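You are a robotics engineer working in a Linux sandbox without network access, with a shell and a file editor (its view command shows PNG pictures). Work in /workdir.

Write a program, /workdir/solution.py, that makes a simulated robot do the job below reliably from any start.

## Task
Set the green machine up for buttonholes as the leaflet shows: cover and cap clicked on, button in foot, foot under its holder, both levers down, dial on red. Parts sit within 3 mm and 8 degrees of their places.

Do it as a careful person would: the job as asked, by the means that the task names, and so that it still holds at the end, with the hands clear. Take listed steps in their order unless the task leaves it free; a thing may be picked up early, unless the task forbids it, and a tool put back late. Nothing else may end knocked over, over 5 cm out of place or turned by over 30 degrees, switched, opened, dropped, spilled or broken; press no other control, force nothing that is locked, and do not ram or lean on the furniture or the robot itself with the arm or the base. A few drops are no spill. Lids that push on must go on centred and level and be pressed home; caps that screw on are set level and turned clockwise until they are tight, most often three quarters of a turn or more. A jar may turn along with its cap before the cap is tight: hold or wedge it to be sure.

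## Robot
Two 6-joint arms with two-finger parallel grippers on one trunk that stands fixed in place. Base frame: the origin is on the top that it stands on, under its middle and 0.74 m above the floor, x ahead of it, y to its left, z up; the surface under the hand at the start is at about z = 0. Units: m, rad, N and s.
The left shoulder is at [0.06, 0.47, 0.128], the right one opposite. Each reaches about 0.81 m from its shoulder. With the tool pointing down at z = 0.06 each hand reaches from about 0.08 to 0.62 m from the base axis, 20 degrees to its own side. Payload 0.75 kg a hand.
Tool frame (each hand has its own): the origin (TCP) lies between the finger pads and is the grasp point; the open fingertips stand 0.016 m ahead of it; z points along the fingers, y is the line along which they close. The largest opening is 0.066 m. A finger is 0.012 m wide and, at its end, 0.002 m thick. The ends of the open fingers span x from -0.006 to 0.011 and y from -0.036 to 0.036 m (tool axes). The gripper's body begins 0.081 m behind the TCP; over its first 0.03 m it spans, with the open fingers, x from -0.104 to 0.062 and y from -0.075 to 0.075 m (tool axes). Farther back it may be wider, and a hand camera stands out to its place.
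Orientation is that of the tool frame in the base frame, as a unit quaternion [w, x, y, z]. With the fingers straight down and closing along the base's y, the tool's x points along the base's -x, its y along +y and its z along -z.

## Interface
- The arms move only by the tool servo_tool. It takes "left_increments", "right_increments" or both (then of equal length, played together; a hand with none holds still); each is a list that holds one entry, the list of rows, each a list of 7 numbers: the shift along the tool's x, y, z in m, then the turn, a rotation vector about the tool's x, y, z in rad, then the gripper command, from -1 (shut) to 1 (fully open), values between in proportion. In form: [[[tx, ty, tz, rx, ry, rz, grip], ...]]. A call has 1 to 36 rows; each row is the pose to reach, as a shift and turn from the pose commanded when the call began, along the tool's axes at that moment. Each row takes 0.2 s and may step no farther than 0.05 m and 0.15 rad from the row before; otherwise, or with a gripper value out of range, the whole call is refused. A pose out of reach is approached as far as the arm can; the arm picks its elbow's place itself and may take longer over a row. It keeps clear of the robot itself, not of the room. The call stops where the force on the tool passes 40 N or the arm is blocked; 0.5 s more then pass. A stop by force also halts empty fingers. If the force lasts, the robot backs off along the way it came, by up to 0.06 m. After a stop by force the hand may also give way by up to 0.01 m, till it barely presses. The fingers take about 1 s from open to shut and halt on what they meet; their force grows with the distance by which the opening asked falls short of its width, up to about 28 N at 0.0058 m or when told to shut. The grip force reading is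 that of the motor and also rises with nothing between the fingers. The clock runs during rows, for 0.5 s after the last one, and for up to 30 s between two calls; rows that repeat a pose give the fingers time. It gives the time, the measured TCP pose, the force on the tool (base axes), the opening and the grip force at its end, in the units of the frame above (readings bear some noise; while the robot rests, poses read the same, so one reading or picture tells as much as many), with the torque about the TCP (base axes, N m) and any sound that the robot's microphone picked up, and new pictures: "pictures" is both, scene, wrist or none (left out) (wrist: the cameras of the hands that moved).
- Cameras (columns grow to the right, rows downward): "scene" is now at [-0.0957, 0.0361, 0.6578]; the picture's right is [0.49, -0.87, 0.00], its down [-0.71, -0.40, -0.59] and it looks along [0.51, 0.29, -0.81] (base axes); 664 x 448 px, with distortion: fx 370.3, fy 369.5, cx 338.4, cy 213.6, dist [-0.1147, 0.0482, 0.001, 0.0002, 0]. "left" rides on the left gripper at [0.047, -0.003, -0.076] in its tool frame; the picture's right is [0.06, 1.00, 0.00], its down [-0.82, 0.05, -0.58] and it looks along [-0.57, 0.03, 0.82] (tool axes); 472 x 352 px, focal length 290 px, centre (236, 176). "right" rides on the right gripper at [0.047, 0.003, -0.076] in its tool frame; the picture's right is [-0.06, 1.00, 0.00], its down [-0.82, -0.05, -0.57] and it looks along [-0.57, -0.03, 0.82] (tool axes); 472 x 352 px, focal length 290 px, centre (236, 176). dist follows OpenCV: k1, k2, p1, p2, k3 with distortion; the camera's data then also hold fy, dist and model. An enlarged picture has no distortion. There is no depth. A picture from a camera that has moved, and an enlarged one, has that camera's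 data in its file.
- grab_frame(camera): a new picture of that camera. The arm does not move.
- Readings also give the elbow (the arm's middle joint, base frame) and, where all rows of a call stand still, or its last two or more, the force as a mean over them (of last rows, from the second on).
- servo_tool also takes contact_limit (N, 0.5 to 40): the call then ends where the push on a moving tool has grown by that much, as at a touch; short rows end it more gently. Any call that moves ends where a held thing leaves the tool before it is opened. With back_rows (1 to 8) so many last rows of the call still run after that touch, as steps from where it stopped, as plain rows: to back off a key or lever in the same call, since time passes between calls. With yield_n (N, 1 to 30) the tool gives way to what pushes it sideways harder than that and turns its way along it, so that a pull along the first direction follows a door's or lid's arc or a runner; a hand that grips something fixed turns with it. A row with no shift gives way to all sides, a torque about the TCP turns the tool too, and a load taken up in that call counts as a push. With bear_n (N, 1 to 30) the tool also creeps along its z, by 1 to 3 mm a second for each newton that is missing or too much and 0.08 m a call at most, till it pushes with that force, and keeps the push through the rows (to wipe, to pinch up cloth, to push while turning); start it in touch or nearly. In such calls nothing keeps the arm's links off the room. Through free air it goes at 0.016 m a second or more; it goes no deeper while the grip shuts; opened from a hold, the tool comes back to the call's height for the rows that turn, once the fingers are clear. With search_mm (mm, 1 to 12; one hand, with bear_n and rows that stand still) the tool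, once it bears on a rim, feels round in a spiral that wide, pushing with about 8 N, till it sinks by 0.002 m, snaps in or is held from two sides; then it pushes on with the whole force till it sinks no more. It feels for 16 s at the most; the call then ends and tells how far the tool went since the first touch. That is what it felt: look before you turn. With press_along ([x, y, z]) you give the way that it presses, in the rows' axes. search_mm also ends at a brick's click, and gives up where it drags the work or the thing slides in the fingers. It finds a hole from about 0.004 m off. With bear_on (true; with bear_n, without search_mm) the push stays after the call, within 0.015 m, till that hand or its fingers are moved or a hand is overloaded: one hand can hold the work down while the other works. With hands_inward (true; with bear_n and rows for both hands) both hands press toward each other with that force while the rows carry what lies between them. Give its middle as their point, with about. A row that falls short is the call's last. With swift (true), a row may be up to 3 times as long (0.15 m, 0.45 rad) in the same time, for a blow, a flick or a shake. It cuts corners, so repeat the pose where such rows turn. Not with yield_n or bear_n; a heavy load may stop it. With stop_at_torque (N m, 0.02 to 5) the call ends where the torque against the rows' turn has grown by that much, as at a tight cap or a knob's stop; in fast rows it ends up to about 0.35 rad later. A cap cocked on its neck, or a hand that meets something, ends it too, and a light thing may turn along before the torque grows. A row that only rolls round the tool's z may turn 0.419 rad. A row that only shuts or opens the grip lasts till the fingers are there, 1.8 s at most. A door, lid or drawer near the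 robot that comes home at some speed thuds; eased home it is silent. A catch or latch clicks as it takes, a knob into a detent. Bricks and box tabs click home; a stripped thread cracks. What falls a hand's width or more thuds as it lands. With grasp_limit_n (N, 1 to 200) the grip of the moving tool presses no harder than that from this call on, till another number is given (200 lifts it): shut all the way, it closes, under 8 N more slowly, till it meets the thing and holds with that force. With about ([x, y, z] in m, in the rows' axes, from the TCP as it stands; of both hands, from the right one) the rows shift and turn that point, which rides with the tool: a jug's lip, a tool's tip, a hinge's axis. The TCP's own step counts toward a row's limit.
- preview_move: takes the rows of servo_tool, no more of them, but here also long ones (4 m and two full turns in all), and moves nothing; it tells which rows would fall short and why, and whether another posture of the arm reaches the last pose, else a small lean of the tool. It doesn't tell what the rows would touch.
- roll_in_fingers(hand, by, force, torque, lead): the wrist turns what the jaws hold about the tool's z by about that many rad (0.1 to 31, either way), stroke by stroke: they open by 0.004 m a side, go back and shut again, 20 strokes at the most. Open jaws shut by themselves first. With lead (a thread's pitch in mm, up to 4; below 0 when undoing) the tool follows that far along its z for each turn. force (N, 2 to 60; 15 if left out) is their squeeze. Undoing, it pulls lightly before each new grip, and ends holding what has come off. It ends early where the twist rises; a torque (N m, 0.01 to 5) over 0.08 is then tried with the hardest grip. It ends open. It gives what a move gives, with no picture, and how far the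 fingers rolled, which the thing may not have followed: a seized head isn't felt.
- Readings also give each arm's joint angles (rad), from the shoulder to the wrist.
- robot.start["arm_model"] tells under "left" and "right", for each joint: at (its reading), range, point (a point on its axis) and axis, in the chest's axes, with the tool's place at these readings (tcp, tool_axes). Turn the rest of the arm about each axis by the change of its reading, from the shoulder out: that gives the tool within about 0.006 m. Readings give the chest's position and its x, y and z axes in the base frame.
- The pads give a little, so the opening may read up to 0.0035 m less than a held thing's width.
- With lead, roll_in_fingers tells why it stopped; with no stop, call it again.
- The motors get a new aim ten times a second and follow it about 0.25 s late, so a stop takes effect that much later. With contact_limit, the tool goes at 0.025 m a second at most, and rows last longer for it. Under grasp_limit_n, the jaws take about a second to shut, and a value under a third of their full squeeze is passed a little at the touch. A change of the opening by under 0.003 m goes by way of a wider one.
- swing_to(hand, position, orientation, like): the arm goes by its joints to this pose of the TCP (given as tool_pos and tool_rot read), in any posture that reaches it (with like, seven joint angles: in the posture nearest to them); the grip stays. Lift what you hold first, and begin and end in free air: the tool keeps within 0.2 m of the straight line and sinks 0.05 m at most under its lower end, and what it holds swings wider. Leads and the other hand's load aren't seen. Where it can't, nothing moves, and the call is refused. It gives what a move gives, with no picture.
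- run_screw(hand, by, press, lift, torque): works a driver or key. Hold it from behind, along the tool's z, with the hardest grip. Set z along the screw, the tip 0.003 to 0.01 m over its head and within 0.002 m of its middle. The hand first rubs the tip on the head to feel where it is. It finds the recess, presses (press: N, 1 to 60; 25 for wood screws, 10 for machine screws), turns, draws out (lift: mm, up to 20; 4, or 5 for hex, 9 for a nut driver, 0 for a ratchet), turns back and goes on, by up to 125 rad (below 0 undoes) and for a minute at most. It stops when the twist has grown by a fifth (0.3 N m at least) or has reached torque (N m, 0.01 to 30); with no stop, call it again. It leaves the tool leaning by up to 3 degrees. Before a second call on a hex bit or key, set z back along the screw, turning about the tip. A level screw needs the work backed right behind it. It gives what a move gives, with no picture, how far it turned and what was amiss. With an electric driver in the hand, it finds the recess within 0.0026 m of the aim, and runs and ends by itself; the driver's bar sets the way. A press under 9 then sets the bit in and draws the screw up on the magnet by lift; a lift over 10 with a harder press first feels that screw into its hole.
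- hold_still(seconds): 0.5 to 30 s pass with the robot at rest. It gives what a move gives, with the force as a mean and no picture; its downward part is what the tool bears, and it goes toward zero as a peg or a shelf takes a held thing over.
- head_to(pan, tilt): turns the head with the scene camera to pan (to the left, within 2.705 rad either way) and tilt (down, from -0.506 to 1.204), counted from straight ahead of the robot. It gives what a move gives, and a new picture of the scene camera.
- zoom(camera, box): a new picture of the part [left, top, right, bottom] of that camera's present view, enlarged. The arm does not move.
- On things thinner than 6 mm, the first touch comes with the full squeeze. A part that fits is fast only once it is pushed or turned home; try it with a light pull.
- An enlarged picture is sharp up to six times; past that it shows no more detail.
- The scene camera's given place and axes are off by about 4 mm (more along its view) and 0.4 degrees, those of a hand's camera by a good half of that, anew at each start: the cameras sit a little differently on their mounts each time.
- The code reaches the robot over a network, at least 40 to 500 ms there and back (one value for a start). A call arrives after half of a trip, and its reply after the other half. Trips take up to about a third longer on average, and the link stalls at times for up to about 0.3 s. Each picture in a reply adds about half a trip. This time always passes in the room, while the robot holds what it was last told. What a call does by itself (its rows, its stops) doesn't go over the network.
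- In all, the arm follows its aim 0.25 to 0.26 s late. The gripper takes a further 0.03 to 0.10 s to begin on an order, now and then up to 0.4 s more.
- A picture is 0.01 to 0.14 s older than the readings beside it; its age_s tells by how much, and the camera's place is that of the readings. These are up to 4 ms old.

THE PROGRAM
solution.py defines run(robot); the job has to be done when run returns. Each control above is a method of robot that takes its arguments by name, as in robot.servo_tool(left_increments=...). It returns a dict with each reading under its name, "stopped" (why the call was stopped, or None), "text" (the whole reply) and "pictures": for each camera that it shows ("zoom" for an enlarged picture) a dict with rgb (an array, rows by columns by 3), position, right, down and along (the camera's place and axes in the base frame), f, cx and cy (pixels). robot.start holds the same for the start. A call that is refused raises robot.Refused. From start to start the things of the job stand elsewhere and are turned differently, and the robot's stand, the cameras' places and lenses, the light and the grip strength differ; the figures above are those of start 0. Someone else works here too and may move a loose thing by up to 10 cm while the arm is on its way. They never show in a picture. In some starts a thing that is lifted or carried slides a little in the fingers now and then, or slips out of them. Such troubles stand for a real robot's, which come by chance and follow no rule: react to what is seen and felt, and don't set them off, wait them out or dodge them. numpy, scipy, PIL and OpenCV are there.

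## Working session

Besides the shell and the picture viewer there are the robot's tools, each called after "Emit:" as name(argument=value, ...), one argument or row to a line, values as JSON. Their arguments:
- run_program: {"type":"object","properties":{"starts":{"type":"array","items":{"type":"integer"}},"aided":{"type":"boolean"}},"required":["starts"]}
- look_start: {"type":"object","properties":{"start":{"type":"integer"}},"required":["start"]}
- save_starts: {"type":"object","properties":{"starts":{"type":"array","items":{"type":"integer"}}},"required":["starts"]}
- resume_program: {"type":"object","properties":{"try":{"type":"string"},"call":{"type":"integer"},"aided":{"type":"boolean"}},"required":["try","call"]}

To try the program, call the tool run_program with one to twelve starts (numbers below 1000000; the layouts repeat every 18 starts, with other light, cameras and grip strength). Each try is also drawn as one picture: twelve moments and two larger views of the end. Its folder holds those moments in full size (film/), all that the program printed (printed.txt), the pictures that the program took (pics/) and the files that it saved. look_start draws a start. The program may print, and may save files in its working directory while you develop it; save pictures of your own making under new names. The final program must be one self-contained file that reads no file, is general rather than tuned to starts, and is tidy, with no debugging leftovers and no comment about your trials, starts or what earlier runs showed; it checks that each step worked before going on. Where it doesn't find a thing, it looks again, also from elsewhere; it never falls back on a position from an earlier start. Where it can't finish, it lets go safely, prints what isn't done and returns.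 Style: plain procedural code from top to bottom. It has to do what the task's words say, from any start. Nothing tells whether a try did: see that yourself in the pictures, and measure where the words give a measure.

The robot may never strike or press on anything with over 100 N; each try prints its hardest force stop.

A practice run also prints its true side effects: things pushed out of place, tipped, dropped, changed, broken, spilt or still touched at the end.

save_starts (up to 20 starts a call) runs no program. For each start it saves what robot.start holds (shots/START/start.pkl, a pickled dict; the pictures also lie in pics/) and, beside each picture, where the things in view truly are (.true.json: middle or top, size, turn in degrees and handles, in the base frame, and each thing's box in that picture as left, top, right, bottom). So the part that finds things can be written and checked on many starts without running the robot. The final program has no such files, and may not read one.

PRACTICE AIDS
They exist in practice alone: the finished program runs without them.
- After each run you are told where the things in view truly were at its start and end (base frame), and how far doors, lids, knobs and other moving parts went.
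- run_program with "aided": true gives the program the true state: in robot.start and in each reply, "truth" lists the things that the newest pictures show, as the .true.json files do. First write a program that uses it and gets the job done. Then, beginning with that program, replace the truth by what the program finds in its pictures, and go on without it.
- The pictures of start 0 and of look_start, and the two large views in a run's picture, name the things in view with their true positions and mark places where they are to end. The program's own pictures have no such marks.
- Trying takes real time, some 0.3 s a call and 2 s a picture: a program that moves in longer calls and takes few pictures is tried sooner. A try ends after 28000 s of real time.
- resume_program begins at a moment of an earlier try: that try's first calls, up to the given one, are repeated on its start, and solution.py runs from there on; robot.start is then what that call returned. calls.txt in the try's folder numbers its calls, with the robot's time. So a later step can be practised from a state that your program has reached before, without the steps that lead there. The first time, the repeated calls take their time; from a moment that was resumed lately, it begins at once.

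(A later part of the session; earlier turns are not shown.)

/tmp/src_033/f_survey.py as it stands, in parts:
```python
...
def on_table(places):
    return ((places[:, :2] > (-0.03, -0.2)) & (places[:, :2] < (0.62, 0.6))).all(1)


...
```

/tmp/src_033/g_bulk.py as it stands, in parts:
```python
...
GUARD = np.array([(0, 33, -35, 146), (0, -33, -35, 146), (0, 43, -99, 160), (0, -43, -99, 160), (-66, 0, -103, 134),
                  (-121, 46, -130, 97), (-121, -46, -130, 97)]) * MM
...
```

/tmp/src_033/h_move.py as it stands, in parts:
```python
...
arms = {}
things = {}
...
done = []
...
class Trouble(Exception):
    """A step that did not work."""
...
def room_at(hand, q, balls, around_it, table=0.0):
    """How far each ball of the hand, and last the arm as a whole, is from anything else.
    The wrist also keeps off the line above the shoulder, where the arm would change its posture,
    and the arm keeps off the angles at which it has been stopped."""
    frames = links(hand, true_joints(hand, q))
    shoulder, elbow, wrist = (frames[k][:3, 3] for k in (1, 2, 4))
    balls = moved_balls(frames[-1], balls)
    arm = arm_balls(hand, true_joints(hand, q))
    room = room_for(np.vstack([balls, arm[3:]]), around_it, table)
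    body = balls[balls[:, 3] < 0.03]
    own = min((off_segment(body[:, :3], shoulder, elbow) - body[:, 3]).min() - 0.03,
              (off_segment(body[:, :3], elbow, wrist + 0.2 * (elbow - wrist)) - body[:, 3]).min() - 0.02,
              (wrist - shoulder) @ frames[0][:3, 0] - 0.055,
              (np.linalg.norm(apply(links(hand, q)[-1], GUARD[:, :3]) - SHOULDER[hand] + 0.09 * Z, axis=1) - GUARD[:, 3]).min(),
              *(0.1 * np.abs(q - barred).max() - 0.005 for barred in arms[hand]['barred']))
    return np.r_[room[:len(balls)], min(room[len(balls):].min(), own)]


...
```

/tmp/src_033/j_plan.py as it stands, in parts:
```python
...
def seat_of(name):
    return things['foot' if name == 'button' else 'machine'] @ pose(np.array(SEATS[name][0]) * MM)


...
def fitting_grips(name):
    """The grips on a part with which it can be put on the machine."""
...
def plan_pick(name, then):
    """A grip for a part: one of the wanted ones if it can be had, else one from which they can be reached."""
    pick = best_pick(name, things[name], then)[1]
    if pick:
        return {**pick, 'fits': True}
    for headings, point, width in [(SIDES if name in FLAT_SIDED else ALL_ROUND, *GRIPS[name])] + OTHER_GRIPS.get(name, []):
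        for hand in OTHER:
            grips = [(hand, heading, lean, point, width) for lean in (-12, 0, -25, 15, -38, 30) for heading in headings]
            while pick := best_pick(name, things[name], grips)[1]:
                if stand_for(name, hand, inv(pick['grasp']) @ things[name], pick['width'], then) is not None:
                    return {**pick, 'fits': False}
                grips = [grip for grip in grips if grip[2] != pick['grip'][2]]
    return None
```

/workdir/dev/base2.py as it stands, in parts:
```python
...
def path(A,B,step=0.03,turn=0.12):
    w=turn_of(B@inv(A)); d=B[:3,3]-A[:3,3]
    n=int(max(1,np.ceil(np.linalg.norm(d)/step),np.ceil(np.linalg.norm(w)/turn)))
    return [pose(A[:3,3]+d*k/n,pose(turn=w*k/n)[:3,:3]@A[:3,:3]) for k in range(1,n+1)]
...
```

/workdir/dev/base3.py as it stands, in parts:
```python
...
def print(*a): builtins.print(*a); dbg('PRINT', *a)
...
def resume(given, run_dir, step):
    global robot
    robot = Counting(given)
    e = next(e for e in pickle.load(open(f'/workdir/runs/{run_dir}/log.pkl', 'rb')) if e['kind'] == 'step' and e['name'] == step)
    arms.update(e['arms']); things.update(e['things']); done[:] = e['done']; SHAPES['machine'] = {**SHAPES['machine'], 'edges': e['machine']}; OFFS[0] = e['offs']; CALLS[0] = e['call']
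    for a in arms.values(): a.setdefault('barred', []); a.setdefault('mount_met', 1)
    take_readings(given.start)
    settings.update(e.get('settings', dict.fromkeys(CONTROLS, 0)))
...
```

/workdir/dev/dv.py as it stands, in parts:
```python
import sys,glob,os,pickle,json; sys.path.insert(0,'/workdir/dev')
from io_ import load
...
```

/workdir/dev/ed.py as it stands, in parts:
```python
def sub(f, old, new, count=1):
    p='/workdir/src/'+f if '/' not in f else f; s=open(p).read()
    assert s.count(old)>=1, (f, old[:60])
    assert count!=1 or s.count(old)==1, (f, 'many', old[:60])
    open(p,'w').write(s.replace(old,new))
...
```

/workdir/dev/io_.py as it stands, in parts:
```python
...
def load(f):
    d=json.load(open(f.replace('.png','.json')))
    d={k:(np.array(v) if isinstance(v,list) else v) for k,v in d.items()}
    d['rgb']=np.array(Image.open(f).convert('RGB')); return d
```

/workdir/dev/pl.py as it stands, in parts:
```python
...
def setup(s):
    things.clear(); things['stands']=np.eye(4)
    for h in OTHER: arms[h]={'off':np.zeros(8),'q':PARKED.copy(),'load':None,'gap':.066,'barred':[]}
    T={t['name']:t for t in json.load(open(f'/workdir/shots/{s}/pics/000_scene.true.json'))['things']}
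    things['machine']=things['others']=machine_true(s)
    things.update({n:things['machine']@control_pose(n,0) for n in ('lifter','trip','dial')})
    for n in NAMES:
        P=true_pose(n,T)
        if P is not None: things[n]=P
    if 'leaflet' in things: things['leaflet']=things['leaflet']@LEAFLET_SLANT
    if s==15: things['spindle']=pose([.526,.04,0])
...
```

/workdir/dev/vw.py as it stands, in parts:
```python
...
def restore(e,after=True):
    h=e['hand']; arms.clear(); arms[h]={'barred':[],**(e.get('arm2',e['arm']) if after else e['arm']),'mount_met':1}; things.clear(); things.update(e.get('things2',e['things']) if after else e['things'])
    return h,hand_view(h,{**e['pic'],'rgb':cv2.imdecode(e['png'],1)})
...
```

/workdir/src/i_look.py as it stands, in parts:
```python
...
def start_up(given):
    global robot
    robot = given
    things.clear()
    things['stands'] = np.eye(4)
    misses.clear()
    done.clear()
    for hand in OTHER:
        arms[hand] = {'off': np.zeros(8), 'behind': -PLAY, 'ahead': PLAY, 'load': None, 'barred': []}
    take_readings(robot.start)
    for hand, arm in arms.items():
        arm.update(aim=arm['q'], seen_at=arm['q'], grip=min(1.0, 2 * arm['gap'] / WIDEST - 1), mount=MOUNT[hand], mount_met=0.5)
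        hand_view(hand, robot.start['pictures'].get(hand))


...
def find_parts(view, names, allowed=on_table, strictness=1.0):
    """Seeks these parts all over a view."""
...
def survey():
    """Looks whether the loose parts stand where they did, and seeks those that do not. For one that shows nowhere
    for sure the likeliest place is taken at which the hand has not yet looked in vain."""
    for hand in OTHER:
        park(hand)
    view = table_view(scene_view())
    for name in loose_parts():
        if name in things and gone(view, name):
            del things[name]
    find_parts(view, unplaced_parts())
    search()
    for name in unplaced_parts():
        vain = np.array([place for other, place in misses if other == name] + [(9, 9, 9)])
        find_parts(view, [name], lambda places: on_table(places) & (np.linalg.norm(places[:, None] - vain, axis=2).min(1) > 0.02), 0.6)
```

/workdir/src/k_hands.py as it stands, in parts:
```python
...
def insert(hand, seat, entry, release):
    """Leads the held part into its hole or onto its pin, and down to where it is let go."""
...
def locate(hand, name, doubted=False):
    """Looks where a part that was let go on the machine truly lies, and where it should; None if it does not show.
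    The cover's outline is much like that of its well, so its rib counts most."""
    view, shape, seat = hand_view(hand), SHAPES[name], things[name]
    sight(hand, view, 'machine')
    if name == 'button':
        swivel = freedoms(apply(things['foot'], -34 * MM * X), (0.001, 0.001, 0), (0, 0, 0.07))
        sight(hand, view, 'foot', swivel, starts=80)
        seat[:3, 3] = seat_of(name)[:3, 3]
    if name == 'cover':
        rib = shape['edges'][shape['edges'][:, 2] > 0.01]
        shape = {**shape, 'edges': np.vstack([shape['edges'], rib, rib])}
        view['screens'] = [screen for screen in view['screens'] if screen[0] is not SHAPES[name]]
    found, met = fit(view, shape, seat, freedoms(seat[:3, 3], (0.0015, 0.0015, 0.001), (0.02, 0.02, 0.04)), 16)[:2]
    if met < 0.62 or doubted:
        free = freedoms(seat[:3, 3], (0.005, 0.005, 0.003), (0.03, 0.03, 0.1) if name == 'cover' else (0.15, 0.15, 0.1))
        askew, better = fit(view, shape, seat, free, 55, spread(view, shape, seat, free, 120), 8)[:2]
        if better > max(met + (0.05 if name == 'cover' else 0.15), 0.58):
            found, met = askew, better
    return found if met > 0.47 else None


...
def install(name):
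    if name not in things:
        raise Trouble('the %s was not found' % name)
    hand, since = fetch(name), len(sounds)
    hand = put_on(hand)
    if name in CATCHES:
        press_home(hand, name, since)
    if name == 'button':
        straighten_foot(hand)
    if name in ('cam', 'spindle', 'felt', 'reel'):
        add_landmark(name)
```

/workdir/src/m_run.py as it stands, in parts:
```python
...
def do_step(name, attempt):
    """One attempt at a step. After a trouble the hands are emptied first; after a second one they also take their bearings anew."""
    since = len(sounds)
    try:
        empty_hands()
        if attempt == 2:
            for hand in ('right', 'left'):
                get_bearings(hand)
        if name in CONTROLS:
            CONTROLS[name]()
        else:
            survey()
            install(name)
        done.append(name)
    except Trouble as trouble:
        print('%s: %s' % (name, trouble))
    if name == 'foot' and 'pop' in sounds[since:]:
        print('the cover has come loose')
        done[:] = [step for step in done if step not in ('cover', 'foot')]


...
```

```bash
cd /workdir; diff -r /tmp/src_033 src | grep -c '^[<>]'; cat src/f_survey.py; sed -n '/^def \|^[A-Z]/p' src/d_parts.py | tail -8
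```

```text
44


# ---------------------------------------------------------------- finding things anywhere in a picture

PARTS = ['cam', 'bobbin', 'reel', 'button', 'felt', 'foot', 'basket', 'spindle', 'cap', 'cover']
LEVELS = {'felt': (14 * MM, 0.0), 'button': (14 * MM, 0.0)}
SYMMETRY = {'bobbin': 6, 'button': 4, 'spindle': 0, 'felt': 0, 'reel': 0, 'cap': 0}
SURE = {'foot': 0.62, 'spindle': 0.62, 'cover': 0.62, 'cap': 0.57, 'felt': 0.55, 'basket': 0.52}
SCAN_TURNS = {'cam': 18, 'bobbin': 2, 'foot': 90, 'cover': 48}
PATCHES = {'basket': (around(8, 14.7, 14), (-0.6, -0.17, 0.28)), 'bobbin': (around(6, 6.73, 12, 30), (-0.5, 0.5, 0.12)),
           'cover': ([(-16.2, y, 11) for y in (-9, -3, 3, 9)], (-0.3, -0.18, 0.3)),
           'cam': (around(12, 17.7, 10), (-0.3, 0.13, -0.62)), 'spindle': (around(8, 9, 20.6), (0.33, -0.15, 0.21)),
           'felt': (around(8, 9, 4), (-0.73, 0.42, 0.35)), 'reel': (around(8, 9, 54), (-0.45, 0.55, 0.11)),
           'cap': (around(8, 11.5, 2.8), (0.28, -0.14, 0.2)), 'button': (around(8, 6, 4.5), (-0.4, -0.3, 0.6)),
           'foot': ([(x, y, z) for x, z in ((-57, 9), (24, 2.9), (49, 2.9)) for y in (-4, 4)], (0.1, -0.2, 0.31))}


def level_freedoms(T, shift, turn):
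    return freedoms(T[:3, 3], (shift, shift, 0), (0, 0, turn))


def lens(view):
    return np.array([[view['f'], 0, view['centre'][0]], [0, view['f'], view['centre'][1]], [0, 0, 1]])


def stitched(wide, tiles):
    """One large view out of enlarged parts of a view."""
    f = tiles[0]['f']
    rims = np.vstack([(np.array([(0, 0), t['rgb'].shape[1::-1]]) - t['centre']) * f / t['f'] for t in tiles])
    centre, size = -rims.min(0), np.ptp(rims, axis=0).astype(int)
    rgb = np.zeros((size[1], size[0], 3), np.uint8)
    for view in [wide] + tiles[::-1]:
        change = lens({'f': f, 'centre': centre}) @ np.linalg.inv(lens(view))
        cv2.warpAffine(view['rgb'], change[:2], size, rgb, cv2.INTER_CUBIC, cv2.BORDER_TRANSPARENT)
    return make_view({'rgb': rgb, 'f': f, 'cx': centre[0] + 0.5, 'cy': centre[1] + 0.5}, wide['camera'])


def corners(shape):
    """The corner points of each of a shape's solids."""
    ring = np.array(around(12, 1, 0))
    return ([np.array(np.meshgrid(*b.T)).reshape(3, -1).T for b in shape['boxes']]
            + [np.vstack([ring * r + (x, y, z) for z in heights]) for x, y, r, *heights in shape['drums']] + shape.get('hulls', []))


def covered(view, things, grow=3):
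    """The pixels that these things (pairs of shape and pose) take up."""
    mask = np.zeros(view['rgb'].shape[:2], np.uint8)
    for shape, T in things:
        for points in corners(shape):
            points = apply(T, points)
            if apply(inv(view['camera']), points)[:, 2].min() > 0.005:
                cv2.fillConvexPoly(mask, cv2.convexHull(np.round(project(view, points)).astype(np.int32)), 1)
    return cv2.dilate(mask, np.ones((2 * grow + 1,) * 2, np.uint8))


def cropped(view, shape, T, margin):
    """The part of the view round a thing."""
    pixels = project(view, apply(T, shape['edges'][:, :3]))
    size = view['rgb'].shape[1::-1]
    low = np.clip(pixels.min(0) - margin, 0, np.subtract(size, 8)).astype(int)
    high = np.clip(pixels.max(0) + margin, low + 8, size).astype(int)
    part = np.s_[low[1]:high[1], low[0]:high[0]]
    return {**view, 'rgb': view['rgb'][part], 'log': view['log'][part], 'centre': view['centre'] - low, 'cache': {},
            'mask': None if view['mask'] is None else view['mask'][part]}


def shown(view, shape, T):
    """The share of the model's outline that lies in plain sight."""
    whole = outline({**view, 'screens': [], 'mask': None, 'f': 0.1, 'centre': np.array([4, 4.0])}, shape, T, 0)[0]
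    return len(outline(view, shape, T)[0]) / max(len(whole), 1)


def colour_map(view, name):
    """How well each pixel's colour fits the part's, measured against the table's."""
    pixels = project(view, np.mgrid[0:0.5:0.015, -0.15:0.52:0.015, 0:1].reshape(3, -1).T)
    pixels = np.round(pixels[in_sight(view, pixels)]).astype(int)
    table = np.median(view['log'][pixels[:, 1], pixels[:, 0]] if len(pixels) else view['log'][::9, ::9].reshape(-1, 3), 0)
    red, green, blue = cv2.split(cv2.GaussianBlur(view['log'], (0, 0), 0.8) - table)
    off = sum(((c - wanted) / tolerance) ** 2 for c, wanted, tolerance in
              zip((green, red - green, blue - green), PATCHES[name][1], (0.7, 0.28, 0.28)))
    return np.exp(-0.5 * off ** 2)


def patch_pixels(view, name, T):
    points = np.array(PATCHES[name][0]) * MM
    pixels = project(view, apply(T, points[~hidden(SHAPES[name], points, apply(inv(T), view['camera'][:3, 3]))]))
    return pixels[in_sight(view, pixels)]


def scan(view, name, colours, allowed):
    """Upright poses at which the part's outline and colour show in the view, with their scores."""
    level, count = LEVELS.get(name, [0.0])[0], SCAN_TURNS.get(name, 1)
    cells = np.round(np.array(view['rgb'].shape[1::-1]) / 170).astype(int)
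    size = view['rgb'].shape[1::-1] / cells
    colours = np.pad(cv2.dilate(colours, np.ones((3, 3)))[::2, ::2], RIM + 1)
    finds = []
    for middle in (np.array(list(np.ndindex(*cells))) + 0.5) * size:
        if not allowed(on_level(view, middle + size * (np.array(list(np.ndindex(5, 5))) - 2) / 4, level)).any():
            continue
        for turn in np.arange(count) * 2 * np.pi / max(SYMMETRY.get(name, 1), 1) / count:
            T = pose(on_level(view, middle, level), Z * turn)
            scores = shift_scores(view, SHAPES[name], T, size.max() / 2 + 4, 2)
            n = len(scores)
            spots = np.round(patch_pixels(view, name, T) / 2).astype(int) + RIM + 1 - n // 2
            scores *= 0.2 + sum(colours[v:v + n, u:u + n] for u, v in spots) / max(len(spots), 1)
            if scores.max() < 0.02:
                break
            for _ in range(2):
                _, score, _, (u, v) = cv2.minMaxLoc(scores)
                finds.append((score, pose(on_level(view, middle + (np.array([u, v]) - n // 2) * 2, level), Z * turn)))
                cv2.circle(scores, (u, v), 8, 0, -1)
    return [find for find in sorted(finds, key=lambda find: -find[0]) if allowed(find[1][None, :3, 3])[0]]


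def best_turn(view, shape, T, count):
    """The pose turned about its upright axis to where it fits best."""
    tries = [T @ pose(turn=Z * a) for a in np.arange(count) * 2 * np.pi / count]
    tries.sort(key=lambda turn: -shift_scores(view, shape, turn, 1, 1).max())
    return max((refine([view], shape, turn, level_freedoms(turn, 0.001, 0.06), None, (3, 2, 2))[:2] for turn in tries[:5]),
               key=lambda find: find[1])


def on_table(places):
    return ((places[:, :2] > (-0.03, -0.2)) & (places[:, :2] < (0.62, 0.6))).all(1)


def seek(view, name, things, allowed=on_table):
    """Where a loose part stands, wherever that is in the view, and how well it fits."""
    shape, colours = SHAPES[name], colour_map(view, name)
    others = {other: T for other, T in things.items() if other != name}

    def free(places):
        ok = allowed(places)
        for other, T in others.items():
            if other in ('machine', 'leaflet', 'reel'):
                ok &= ~hidden(SHAPES[other], apply(inv(T), places + 0.01 * Z), apply(inv(T), view['camera'][:3, 3]))
            if other in PARTS and 'cover' not in (name, other):
                ok &= np.linalg.norm((places - T[:3, 3])[:, :2], axis=1) > 0.017
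        return ok

    best, tried = (None, 0.0), []
    for _, T in scan(view, name, colours, free):
        if len(tried) < 9 and best[1] < 0.66 and sum(np.linalg.norm(T[:3, 3] - place) < 0.01 for place in tried) < 2:
            tried.append(T[:3, 3])
            part = {**cropped(view, shape, T, 30), 'screens': [(SHAPES[other], T) for other, T in others.items()]}
            guesses = [pose(on_level(view, project(view, T[:3, 3]), level), T[:3, :3]) for level in LEVELS.get(name, [0.0])]
            T, met = max((fit(part, shape, T, level_freedoms(T, 0.005, 0.08 * (name in SCAN_TURNS)), 10, tries=2)[:2] for T in guesses),
                         key=lambda find: find[1] + 5 * find[0][2, 3])
            finds = [(T, met)]
            if name in ('foot', 'cover'):
                finds.append(best_turn(part, shape, T @ pose(turn=Z * np.pi), 1))
            elif SYMMETRY.get(name, 1) and met > 0.3:
                finds = [best_turn(part, shape, T, 72)]
            for T, met in finds:
                spots = np.round(patch_pixels(view, name, T)).astype(int)
                if len(spots):
                    met *= np.sqrt(min(1, shown(part, shape, T) / 0.7) * np.percentile(colours[spots[:, 1], spots[:, 0]], 60))
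                    best = max(best, (T, met), key=lambda find: find[1])
    return best


def seek_fixture(view, name, xs, ys, slant=np.eye(4)):
    """Where the machine or the leaflet stands within these spans; both face the robot."""
    guesses = [pose((x, y, 0), Z * turn * DEG) @ slant
               for x in np.arange(*xs, 0.05) for y in np.arange(*ys, 0.05) for turn in range(-9, 10, 3)]
    guesses = [T for T in guesses if shown(view, SHAPES[name], T) > 0.55]
    guesses.sort(key=lambda T: -shift_scores(view, SHAPES[name], T, 16, 1).max())
    return max([fit(view, SHAPES[name], T, level_freedoms(T, 0.03, 0.04), 16, tries=2)[:2] for T in guesses[:8]] + [(None, 0.0)],
               key=lambda find: find[1])
def opposite(tone):
def around(count, distance, height, first=0):
def foot_edges():
SHAPES = {
```

```bash
cd /workdir/dev; cat > /tmp/e4.py <<'E'
import sys; sys.path.insert(0,'/workdir/dev')
from ed import *
sub('k_hands.py','''        if better > max(met + (0.05 if name == 'cover' else 0.15), 0.58):
            found, met = askew, better
    return found if met > 0.47 else None''','''        if better > met + (0.05 if name == 'cover' else 0.13):
            found = askew
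        met = max(met, better)
    return found if met > 0.57 else None''')
sub('k_hands.py','''    if name not in things:
        raise Trouble('the %s was not found' % name)
    hand, since''','''    if name not in things:
        print('the %s shows nowhere on the table and is sought on the machine' % name)
        things[name] = seat_of(name)
    hand, since''')
sub('i_look.py','''        find_parts(view, [name], lambda places: on_table(places) & (np.linalg.norm(places[:, None] - vain, axis=2).min(1) > 0.02), 0.6)''',
'''        if len(vain) % 4:
            find_parts(view, [name], lambda places: on_table(places) & (np.linalg.norm(places[:, None] - vain, axis=2).min(1) > 0.02), 0.6)''')
sub('i_look.py',"'load': None, 'barred': []}","'load': None, 'barred': [], 'nearer': 0.0}")
sub('h_move.py',"- GUARD[:, 3]).min(),","- GUARD[:, 3]).min() + arms[hand]['nearer'],")
sub('m_run.py','''    """One attempt at a step. After a trouble the hands are emptied first; after a second one they also take their bearings anew."""
    since = len(sounds)
''','''    """One attempt at a step. After a trouble the hands are emptied first and may come nearer to the arms' bases;
    after a second one they also take their bearings anew."""
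    since = len(sounds)
    for arm in arms.values():
        arm['nearer'] = 0.006 * min(attempt, 3)
''')
sub('j_plan.py',"for lean in (-12, 0, -25, 15, -38, 30)","for lean in (-12, 0, -25, 15, -38, 30, -44)")
E
python /tmp/e4.py; sed -i "s/'barred':\[\]}/'barred':[],'nearer':0}/" pl.py; sed -i "s/{'barred':\[\],/{'barred':[],'nearer':0,/" vw.py; sed -i "s/a.setdefault('barred', \[\]);/a.setdefault('barred', []); a.setdefault('nearer', 0);/" base3.py
cat > /tmp/o.py <<'E'
import sys; sys.path.insert(0,'/workdir/dev')
from dv import *
e=next(e for e in pickle.load(open('/workdir/runs/033_start32/log.pkl','rb')) if e['kind']=='step' and e['name']=='cap')
arms.update(e['arms']); things.update(e['things']); done[:]=e['done']
for n in (0,.006,.012,.018):
    for a in arms.values(): a['nearer']=n
    p=plan_pick('cap',fitting_grips('cap')); print(n,p and p['grip'])
E
python /tmp/o.py; cd /tmp/f; timeout 400 python /workdir/dev/fake.py 7; cd /workdir; sh mk.sh; cp -r src /tmp/src_034
```

```text
0 None
0.006 ('left', 260, -44, (0, 0, 7.5), 16.2)
0.012 ('left', 260, -38, (0, 0, 7.5), 16.2)
0.018 ('left', 260, -38, (0, 0, 7.5), 16.2)
cpu 97.21149587631226 robot s 725.4000000000001
```

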